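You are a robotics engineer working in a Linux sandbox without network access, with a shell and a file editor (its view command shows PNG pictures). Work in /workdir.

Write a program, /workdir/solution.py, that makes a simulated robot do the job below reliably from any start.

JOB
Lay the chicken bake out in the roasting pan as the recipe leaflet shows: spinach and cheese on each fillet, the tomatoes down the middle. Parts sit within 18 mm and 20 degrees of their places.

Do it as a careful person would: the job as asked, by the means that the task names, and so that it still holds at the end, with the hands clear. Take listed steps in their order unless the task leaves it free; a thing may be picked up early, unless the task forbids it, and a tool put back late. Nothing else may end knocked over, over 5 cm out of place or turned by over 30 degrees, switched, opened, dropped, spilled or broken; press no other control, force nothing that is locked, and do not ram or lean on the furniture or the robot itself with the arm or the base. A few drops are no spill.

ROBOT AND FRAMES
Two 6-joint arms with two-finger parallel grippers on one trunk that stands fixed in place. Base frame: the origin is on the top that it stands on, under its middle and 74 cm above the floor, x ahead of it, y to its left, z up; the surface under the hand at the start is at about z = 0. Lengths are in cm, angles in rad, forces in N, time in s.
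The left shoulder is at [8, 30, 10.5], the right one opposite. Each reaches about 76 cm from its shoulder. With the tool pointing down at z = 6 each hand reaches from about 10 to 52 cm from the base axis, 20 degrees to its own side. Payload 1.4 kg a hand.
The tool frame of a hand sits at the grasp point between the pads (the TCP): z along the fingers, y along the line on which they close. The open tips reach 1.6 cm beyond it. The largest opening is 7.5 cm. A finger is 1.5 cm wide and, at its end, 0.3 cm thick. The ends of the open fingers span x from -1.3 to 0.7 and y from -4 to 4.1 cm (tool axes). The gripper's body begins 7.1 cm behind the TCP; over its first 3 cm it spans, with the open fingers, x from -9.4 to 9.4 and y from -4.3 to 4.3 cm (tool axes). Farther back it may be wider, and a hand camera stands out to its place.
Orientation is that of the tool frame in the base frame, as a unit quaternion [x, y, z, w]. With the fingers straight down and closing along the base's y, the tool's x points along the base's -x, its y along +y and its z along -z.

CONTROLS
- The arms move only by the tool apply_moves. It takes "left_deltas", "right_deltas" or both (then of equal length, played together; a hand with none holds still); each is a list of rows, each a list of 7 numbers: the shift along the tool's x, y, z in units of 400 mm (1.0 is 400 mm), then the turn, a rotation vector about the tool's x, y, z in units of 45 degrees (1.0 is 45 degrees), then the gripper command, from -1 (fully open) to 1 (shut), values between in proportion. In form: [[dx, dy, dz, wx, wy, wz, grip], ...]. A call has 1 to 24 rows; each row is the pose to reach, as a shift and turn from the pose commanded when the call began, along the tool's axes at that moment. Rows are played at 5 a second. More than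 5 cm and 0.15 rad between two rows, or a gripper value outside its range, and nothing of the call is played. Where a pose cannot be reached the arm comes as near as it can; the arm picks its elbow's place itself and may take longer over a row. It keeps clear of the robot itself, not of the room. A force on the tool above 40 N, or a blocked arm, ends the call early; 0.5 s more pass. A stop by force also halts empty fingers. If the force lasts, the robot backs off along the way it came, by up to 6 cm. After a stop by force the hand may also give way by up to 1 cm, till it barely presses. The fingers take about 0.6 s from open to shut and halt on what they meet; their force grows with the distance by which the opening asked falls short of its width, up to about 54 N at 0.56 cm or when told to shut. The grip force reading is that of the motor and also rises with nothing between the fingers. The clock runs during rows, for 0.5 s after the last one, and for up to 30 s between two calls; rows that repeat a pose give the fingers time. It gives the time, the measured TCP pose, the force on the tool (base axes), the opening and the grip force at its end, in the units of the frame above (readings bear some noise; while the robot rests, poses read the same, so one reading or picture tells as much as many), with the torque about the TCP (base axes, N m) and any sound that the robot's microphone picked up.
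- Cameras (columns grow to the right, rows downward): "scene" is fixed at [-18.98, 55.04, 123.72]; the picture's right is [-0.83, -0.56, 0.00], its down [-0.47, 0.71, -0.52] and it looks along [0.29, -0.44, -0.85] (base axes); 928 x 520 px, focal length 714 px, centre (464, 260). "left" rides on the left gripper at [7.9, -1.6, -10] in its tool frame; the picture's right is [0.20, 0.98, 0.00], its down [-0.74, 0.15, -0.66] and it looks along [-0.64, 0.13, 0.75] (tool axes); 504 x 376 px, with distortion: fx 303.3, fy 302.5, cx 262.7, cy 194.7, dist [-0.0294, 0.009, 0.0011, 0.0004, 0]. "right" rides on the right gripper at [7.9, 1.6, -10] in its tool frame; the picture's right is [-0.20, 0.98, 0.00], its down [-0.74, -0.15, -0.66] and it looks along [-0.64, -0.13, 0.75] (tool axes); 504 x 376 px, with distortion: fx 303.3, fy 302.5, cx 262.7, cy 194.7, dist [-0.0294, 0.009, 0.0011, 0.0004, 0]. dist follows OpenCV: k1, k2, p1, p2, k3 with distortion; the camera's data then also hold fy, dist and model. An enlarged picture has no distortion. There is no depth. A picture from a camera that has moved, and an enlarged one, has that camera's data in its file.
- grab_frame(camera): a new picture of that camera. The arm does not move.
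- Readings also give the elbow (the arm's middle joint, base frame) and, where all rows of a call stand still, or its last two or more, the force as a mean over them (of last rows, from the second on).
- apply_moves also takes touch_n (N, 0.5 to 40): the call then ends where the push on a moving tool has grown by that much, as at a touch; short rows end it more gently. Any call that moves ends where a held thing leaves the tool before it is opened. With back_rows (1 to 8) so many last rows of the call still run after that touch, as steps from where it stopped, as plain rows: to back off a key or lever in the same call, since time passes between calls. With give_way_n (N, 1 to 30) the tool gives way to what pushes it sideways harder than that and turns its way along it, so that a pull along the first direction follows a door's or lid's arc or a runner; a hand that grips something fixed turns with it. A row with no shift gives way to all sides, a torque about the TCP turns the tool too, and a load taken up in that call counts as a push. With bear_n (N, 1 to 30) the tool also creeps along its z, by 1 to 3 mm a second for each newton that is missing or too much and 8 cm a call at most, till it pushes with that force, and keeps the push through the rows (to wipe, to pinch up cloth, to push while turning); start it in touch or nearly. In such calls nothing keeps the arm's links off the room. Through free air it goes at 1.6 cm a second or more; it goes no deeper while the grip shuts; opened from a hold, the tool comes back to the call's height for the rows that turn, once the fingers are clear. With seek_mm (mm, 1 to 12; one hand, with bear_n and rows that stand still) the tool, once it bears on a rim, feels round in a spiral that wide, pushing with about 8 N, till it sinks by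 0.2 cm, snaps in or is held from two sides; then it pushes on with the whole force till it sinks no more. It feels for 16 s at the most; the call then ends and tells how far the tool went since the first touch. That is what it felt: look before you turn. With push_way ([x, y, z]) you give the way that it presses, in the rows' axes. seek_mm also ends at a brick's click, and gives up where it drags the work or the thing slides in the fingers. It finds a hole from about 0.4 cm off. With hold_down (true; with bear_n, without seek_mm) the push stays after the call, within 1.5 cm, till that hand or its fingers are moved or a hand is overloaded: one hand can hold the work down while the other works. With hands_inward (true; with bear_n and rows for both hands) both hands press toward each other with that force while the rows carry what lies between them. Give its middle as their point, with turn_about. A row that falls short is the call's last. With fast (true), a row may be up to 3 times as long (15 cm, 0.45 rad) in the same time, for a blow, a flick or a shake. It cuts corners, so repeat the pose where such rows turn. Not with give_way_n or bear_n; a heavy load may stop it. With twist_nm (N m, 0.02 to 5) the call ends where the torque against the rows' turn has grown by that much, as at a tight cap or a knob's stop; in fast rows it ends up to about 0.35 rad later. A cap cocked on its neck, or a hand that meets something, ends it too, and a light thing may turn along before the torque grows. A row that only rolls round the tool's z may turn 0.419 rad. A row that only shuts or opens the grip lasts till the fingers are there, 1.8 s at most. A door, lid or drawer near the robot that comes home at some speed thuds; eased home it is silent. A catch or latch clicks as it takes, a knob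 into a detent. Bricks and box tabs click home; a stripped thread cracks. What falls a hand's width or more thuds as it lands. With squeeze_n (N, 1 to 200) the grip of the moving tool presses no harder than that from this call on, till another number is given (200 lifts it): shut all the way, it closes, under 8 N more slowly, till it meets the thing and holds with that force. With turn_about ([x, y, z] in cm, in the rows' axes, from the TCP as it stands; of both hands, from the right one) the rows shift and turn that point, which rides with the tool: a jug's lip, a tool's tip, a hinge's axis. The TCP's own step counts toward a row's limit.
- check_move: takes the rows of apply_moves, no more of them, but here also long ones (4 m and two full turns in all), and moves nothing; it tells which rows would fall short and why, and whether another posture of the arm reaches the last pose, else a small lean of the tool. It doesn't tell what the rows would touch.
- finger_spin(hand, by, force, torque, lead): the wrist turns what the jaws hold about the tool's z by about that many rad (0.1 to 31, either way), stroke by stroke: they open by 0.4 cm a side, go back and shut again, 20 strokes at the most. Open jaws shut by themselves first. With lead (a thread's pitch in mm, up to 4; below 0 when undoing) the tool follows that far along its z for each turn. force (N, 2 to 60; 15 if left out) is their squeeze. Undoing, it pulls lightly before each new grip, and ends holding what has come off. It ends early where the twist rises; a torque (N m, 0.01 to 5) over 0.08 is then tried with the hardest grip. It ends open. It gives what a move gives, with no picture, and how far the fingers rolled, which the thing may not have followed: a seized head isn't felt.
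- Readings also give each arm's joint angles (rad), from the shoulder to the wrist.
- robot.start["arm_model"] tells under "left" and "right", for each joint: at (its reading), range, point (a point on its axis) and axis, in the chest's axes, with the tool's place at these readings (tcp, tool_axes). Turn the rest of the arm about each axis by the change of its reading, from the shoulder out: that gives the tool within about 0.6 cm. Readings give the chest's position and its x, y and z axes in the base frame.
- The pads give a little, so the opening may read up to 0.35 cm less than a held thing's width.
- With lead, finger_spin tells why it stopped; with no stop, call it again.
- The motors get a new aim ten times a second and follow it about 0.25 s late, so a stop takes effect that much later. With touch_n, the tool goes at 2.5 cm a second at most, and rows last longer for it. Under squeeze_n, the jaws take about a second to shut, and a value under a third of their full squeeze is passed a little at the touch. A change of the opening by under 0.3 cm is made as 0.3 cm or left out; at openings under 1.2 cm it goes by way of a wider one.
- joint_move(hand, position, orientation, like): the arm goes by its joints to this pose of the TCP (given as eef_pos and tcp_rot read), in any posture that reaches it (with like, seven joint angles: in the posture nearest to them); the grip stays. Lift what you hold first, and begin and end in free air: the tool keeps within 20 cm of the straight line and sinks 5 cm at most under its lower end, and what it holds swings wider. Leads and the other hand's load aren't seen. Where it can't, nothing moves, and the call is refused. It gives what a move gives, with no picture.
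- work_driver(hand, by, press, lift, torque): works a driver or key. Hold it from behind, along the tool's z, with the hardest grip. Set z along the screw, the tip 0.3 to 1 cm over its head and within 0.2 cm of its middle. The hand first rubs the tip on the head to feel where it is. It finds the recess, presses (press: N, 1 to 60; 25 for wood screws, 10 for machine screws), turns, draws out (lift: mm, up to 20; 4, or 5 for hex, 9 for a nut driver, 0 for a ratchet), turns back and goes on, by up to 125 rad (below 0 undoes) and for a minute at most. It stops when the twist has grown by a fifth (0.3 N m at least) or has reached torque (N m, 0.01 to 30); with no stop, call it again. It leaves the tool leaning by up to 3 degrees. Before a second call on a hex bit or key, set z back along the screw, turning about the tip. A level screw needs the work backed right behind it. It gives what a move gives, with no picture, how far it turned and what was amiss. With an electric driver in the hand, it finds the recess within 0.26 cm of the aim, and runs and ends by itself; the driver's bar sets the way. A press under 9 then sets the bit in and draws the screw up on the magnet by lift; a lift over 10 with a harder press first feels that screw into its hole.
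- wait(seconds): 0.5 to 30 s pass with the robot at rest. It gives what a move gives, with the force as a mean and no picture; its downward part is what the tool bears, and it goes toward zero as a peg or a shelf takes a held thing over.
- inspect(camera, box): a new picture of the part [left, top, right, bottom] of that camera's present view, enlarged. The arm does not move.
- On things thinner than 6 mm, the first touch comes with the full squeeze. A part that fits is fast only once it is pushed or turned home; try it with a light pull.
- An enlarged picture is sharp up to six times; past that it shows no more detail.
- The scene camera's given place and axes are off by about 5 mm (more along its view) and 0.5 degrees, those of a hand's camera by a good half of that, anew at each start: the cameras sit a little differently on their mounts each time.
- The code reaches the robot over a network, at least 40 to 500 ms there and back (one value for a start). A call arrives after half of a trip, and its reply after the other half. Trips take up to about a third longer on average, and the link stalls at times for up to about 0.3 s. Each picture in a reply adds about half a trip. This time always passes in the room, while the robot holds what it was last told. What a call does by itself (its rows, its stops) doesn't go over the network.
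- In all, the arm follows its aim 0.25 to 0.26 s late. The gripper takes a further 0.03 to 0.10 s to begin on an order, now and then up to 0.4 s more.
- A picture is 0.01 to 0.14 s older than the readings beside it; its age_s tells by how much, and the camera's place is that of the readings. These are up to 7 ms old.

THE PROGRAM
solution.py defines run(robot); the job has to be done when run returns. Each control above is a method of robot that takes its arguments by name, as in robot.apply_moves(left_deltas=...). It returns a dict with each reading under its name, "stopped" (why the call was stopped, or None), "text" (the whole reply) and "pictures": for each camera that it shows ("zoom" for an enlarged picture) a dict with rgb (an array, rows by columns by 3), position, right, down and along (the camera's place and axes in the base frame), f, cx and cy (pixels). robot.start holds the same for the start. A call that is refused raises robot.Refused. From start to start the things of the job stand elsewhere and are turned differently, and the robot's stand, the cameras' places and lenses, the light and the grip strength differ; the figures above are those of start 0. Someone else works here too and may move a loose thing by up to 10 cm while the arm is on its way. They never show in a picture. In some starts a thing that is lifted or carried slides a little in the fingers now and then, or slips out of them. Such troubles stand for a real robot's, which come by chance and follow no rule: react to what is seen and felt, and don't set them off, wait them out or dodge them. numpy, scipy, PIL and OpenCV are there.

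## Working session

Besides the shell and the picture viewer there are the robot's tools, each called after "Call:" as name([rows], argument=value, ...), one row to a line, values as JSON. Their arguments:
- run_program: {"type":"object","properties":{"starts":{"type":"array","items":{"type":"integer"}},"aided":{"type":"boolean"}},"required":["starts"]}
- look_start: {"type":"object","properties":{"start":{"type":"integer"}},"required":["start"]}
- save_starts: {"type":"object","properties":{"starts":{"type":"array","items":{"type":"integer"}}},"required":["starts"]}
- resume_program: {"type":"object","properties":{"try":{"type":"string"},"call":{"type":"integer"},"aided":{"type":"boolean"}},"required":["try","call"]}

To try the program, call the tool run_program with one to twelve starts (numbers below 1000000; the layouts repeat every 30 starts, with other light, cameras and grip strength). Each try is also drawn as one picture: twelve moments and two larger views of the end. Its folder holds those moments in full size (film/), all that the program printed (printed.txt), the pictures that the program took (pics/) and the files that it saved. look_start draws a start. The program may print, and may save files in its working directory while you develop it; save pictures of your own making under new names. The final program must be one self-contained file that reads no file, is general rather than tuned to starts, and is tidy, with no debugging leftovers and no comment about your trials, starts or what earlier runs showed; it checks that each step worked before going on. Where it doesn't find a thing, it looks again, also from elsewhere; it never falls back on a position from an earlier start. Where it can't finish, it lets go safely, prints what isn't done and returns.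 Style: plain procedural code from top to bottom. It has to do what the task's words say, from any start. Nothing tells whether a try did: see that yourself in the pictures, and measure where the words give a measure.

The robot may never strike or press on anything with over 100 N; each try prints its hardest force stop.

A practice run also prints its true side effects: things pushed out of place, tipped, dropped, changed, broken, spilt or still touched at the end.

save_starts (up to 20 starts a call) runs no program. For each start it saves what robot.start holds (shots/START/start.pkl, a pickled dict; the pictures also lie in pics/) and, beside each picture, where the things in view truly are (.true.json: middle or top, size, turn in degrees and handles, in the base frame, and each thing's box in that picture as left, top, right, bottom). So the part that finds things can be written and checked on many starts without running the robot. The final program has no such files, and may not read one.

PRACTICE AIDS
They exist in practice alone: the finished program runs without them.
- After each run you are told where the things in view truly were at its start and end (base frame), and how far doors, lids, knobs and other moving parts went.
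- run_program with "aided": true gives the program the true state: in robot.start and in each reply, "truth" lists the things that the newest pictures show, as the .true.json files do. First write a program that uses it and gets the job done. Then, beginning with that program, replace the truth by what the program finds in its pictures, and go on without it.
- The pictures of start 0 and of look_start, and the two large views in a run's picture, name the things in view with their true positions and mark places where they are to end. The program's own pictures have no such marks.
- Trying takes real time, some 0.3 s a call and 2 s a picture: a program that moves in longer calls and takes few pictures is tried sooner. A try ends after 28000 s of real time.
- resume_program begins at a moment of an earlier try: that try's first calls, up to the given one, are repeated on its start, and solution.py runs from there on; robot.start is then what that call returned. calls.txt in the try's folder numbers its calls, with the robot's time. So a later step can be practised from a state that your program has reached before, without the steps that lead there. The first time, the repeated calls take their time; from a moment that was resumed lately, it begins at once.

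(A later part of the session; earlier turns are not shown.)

View /tmp/b.png

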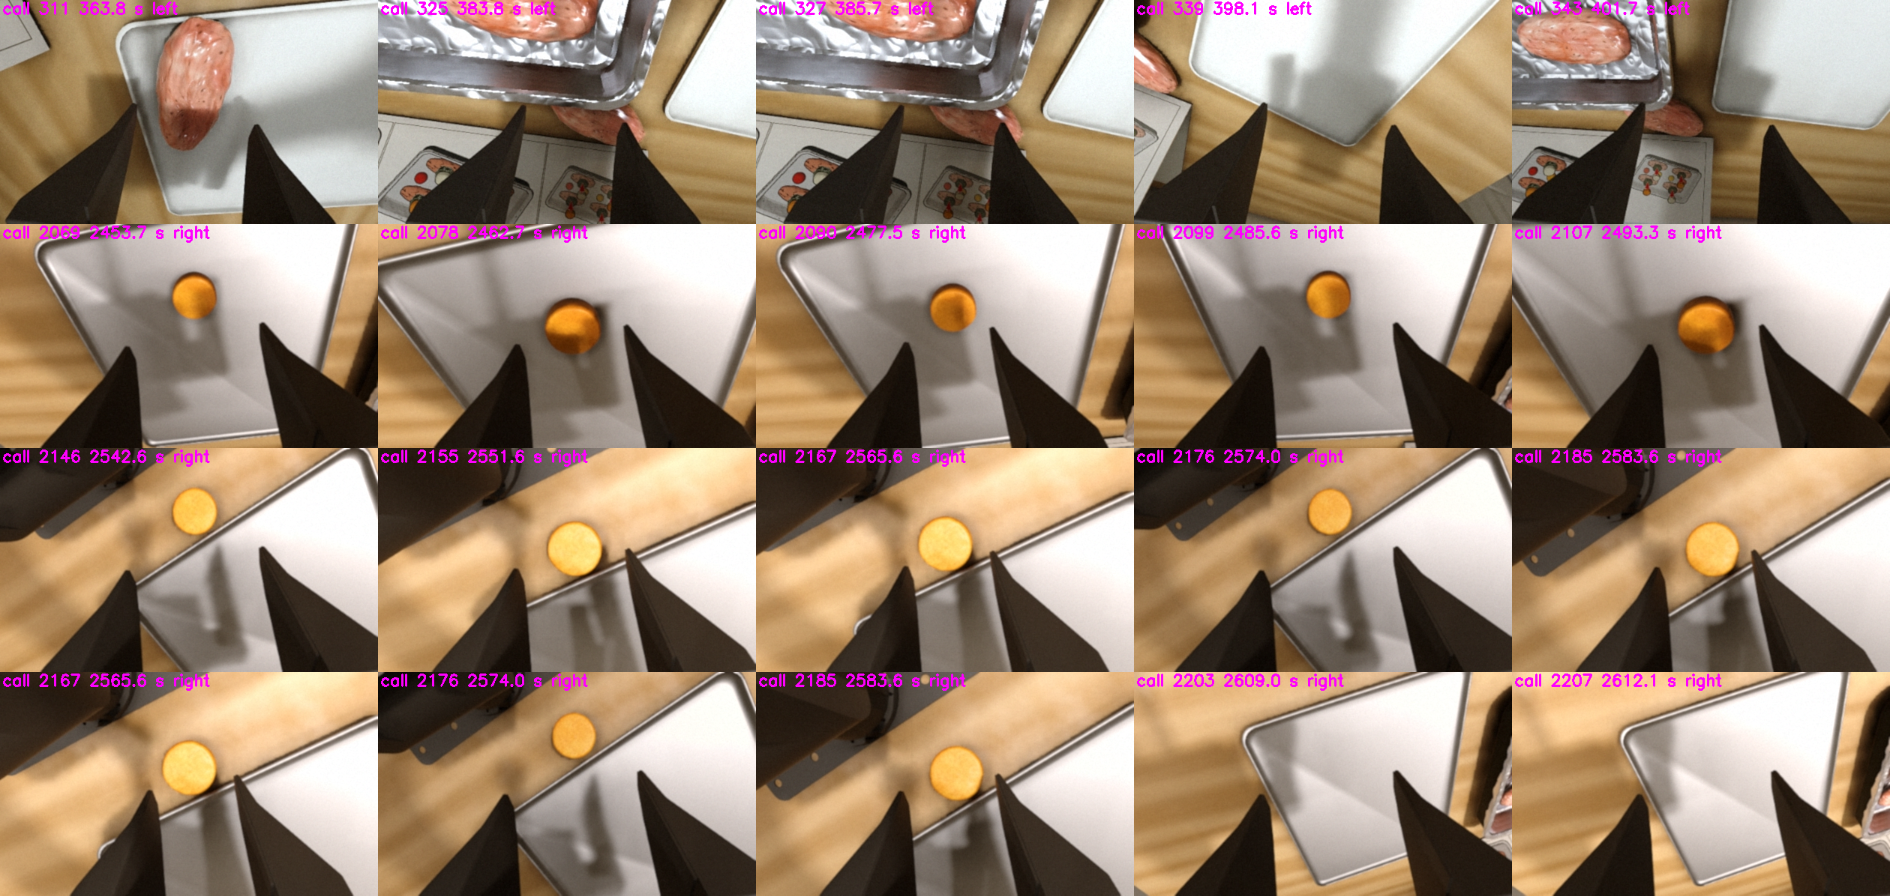

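```bash
cd /workdir/dev; cat > span.py <<'E'
import cv2,glob,os,sys,numpy as np
run=sys.argv[1];d=f'/workdir/runs/{run}'
fs=sorted(glob.glob(d+'/pics/*.png'),key=lambda f:int(os.path.basename(f).split('_')[0]));fs=[f for f in fs if int(os.path.basename(f).split('_')[0])>0]
G=[l.split() for l in open(d+'/calls.txt') if 'grab_frame' in l]
T=[]
for a in sys.argv[2:]:
    lo,hi=map(float,a.split('-'))
    for f,g in zip(fs,G):
        if lo<=float(g[1])<=hi:
            im=cv2.imread(f)[:298];cv2.putText(im,'call %s %s s %s'%(g[0],g[1],f.split('_')[-1][:-4]),(3,18),0,.7,(255,0,255),2);T.append(cv2.resize(im,None,fx=.62,fy=.62))
while len(T)%6: T.append(T[0]*0)
print(len(T));cv2.imwrite('/tmp/b.png',np.vstack([np.hstack(T[i:i+6]) for i in range(0,min(len(T),42),6)]))
E
python - <<'E'
# spans of survey (pictures about 3-5 s apart, in long runs) per try
import glob
for d in sorted(glob.glob('/workdir/runs/03[01]_*')):
    G=[(int(l.split()[0]),float(l.split()[1])) for l in open(d+'/calls.txt') if 'grab_frame' in l]
    runs=[];k=0
    while k<len(G):
        j=k
        while j+1<len(G) and G[j+1][0]-G[j][0]<=8: j+=1
        if j-k>=14: runs.append((round(G[k][1]),round(G[j][1])))
        k=j+1
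    print(d[-7:],len(G),'pictures; sweeps',runs)
E
```

```text
start60 178 pictures; sweeps [(122, 267), (1276, 1377), (1390, 1488)]
start67 213 pictures; sweeps [(12, 310), (626, 763), (778, 946), (1652, 1899)]
start73 189 pictures; sweeps [(129, 278), (1494, 1598), (1612, 1719)]
start78 174 pictures; sweeps [(10, 294), (1572, 1688)]
start80 178 pictures; sweeps [(63, 260), (1285, 1381), (1395, 1493)]
start85 229 pictures; sweeps [(12, 220), (1150, 1292), (1309, 1447), (2306, 2527)]
start61 229 pictures; sweeps [(59, 146), (306, 397), (409, 539), (1540, 1631)]
start65 178 pictures; sweeps [(62, 256), (1389, 1486)]
start70 173 pictures; sweeps [(10, 297), (1496, 1616)]
start76 175 pictures; sweeps [(63, 255), (1326, 1423)]
start83 178 pictures; sweeps [(70, 178), (1519, 1625)]
start89 417 pictures; sweeps [(62, 256), (398, 492), (504, 649), (819, 1004), (1030, 1131), (1315, 1465), (2746, 2891)]
```

```bash
cd /workdir/dev; python span.py 031_start89 1132-1312 1468-1560 2609-2745
```

```text
60
```

View /tmp/b.png

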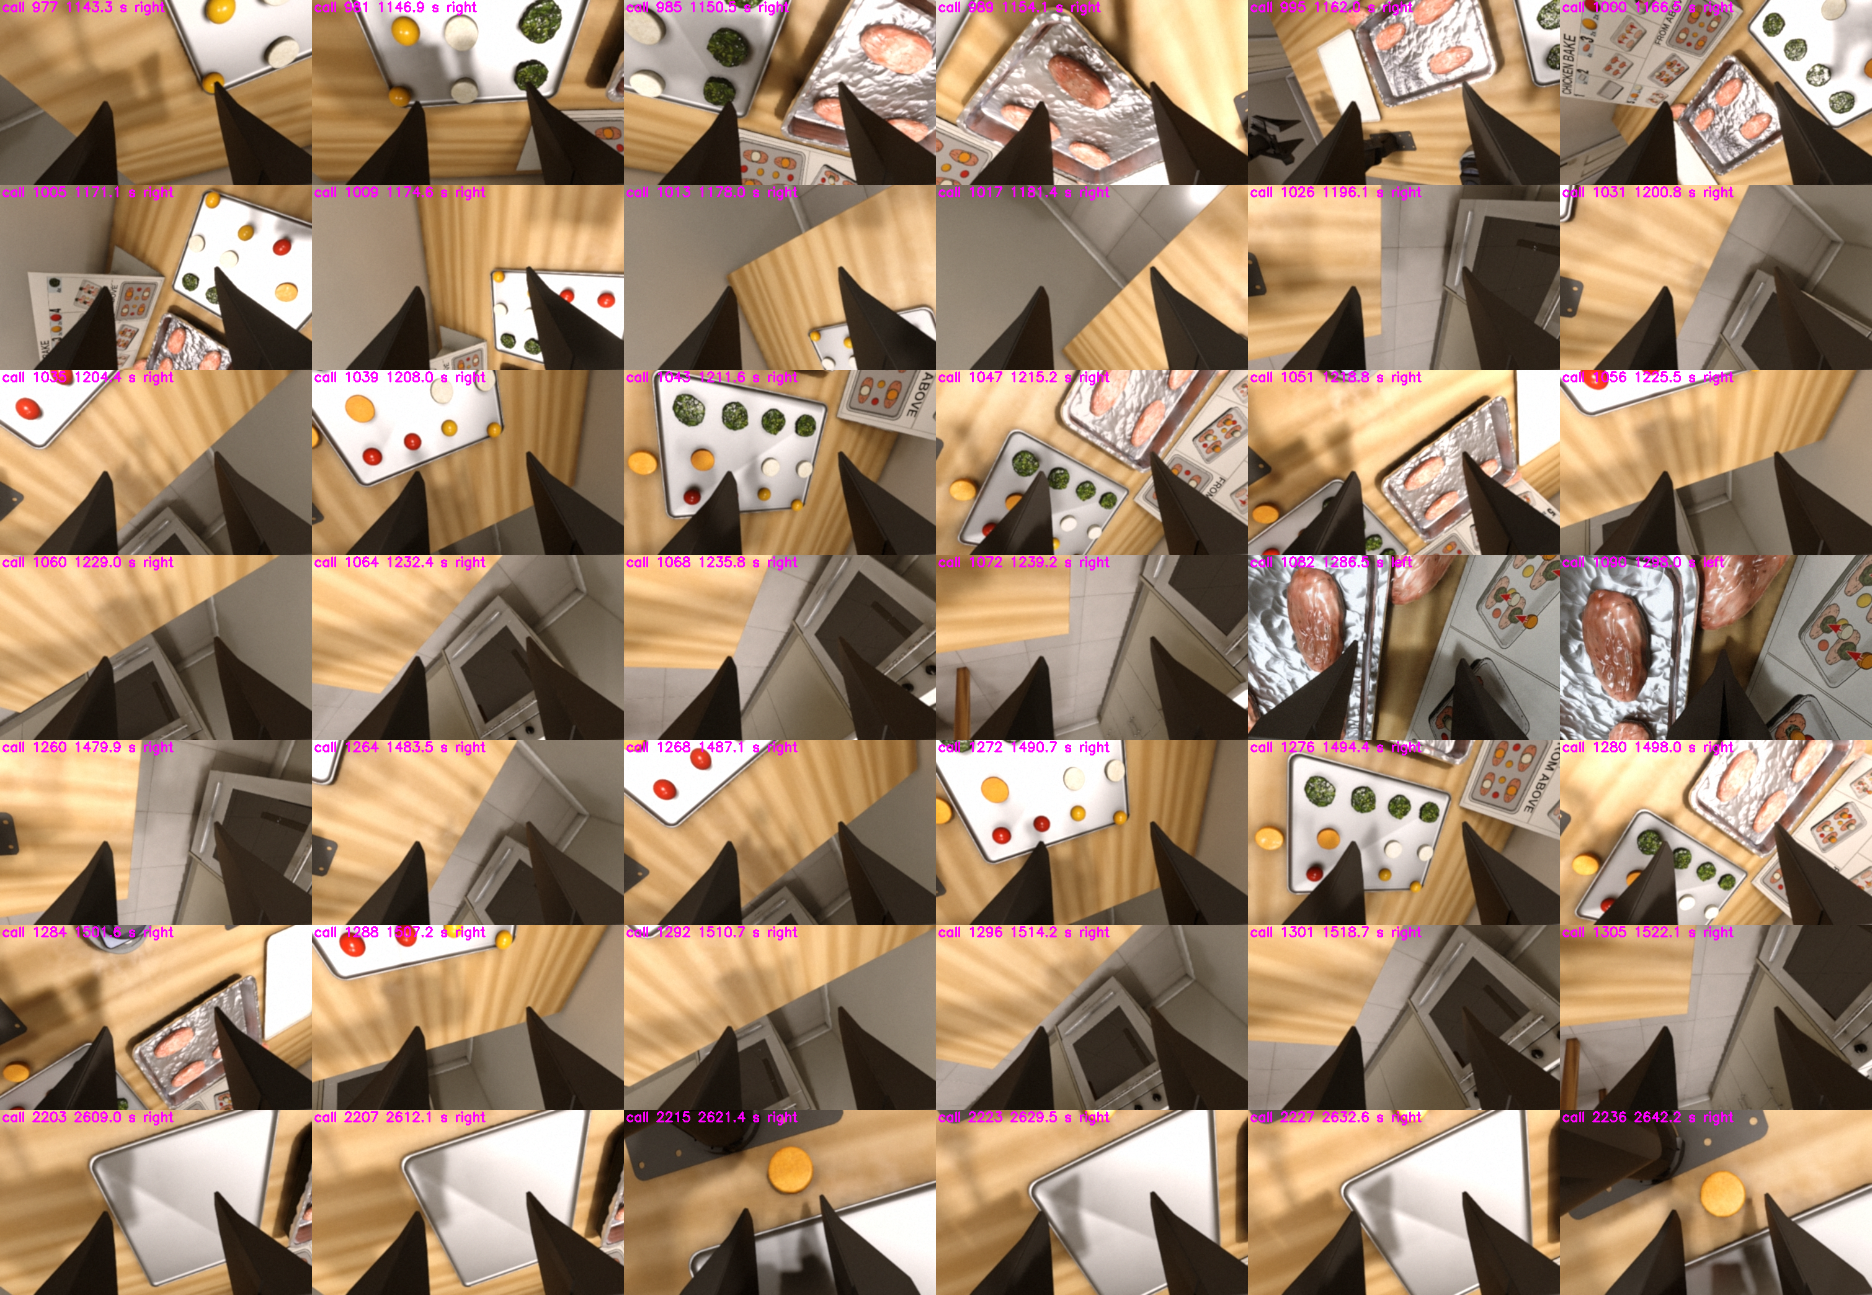

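```bash
cd /workdir/dev; python - <<'E'
import cv2,glob,os,numpy as np
T=[]
for run,t in (('031_start61',306),('030_start67',626),('030_start85',1150)):
    d=f'/workdir/runs/{run}'
    fs=sorted(glob.glob(d+'/pics/*.png'),key=lambda f:int(os.path.basename(f).split('_')[0]));fs=[f for f in fs if int(os.path.basename(f).split('_')[0])>0]
    G=[l.split() for l in open(d+'/calls.txt') if 'grab_frame' in l]
    k=next(i for i,g in enumerate(G) if float(g[1])>=t-1)
    for f,g in list(zip(fs,G))[k-5:k]:
        im=cv2.imread(f)[:298];cv2.putText(im,'%s call %s %s s %s'%(run[-2:],g[0],g[1],f.split('_')[-1][:-4]),(3,18),0,.7,(255,0,255),2);T.append(cv2.resize(im,None,fx=.75,fy=.75))
cv2.imwrite('/tmp/b.png',np.vstack([np.hstack(T[i:i+5]) for i in range(0,len(T),5)]))
E
cd ..; python -m pyflakes solution.py 2>&1 | head; awk 'length>100' solution.py | wc -l; grep -nE "open\(|pickle|truth|TODO|debug|start [0-9]|print\(" solution.py; cmp solution.py runs/031_start89/solution.py && echo identical-to-tested
```

```text
python3.13: No module named pyflakes
0
1191:def footprint(name, pose, scale):
1200:    under = footprint(name, pose, 0.9)
1218:            if free[footprint(name, pose, 1)].min() > 0.9:
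1272:        if level[footprint(name, pose + distance * way, 0.85)].min() < 0:
1893:    print('Not done: ' + ', '.join(undone) if undone else 'The chicken bake is laid out.')
identical-to-tested
```

View /tmp/b.png

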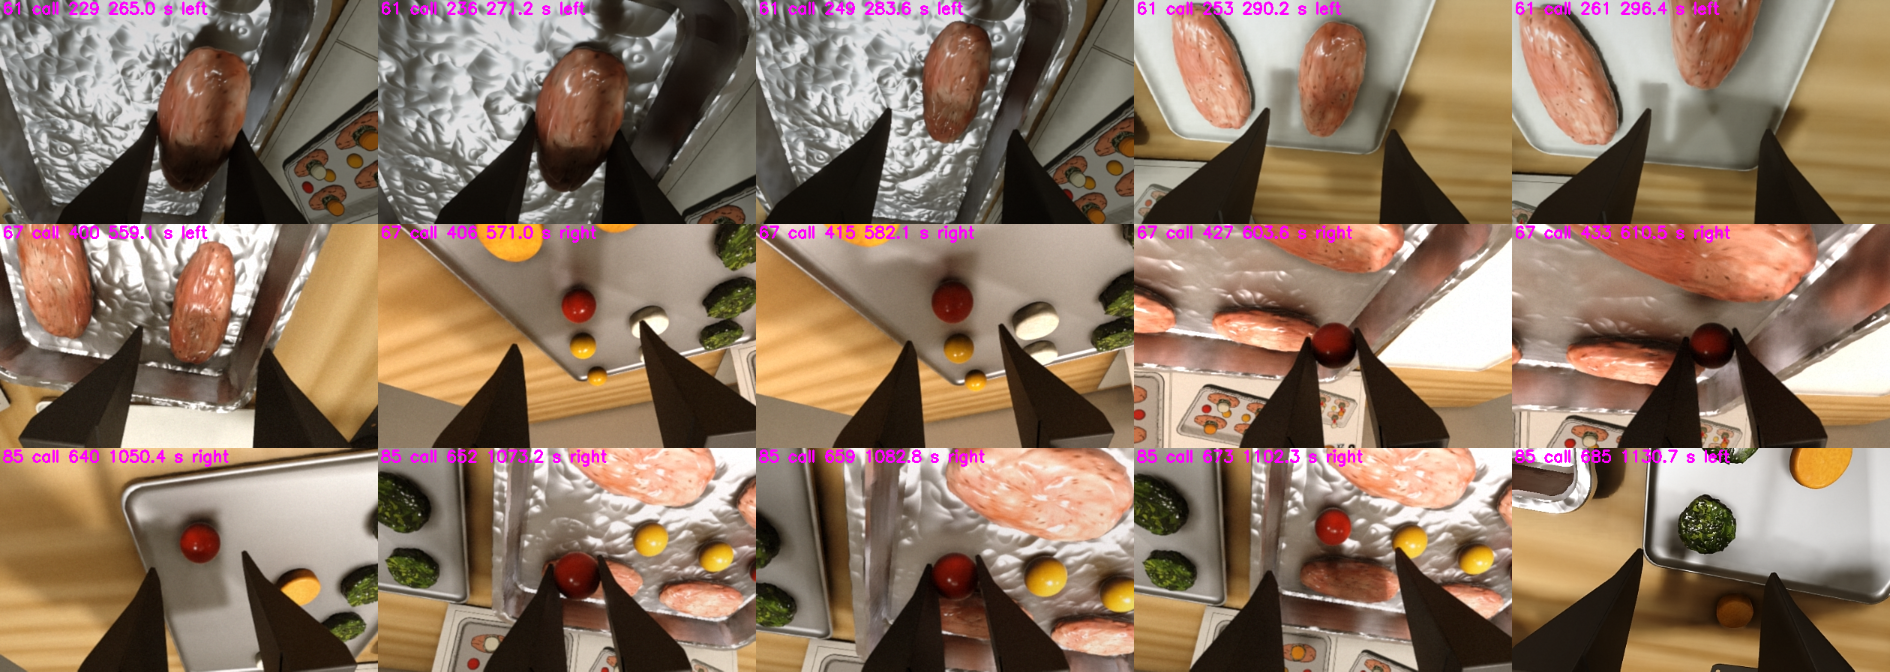

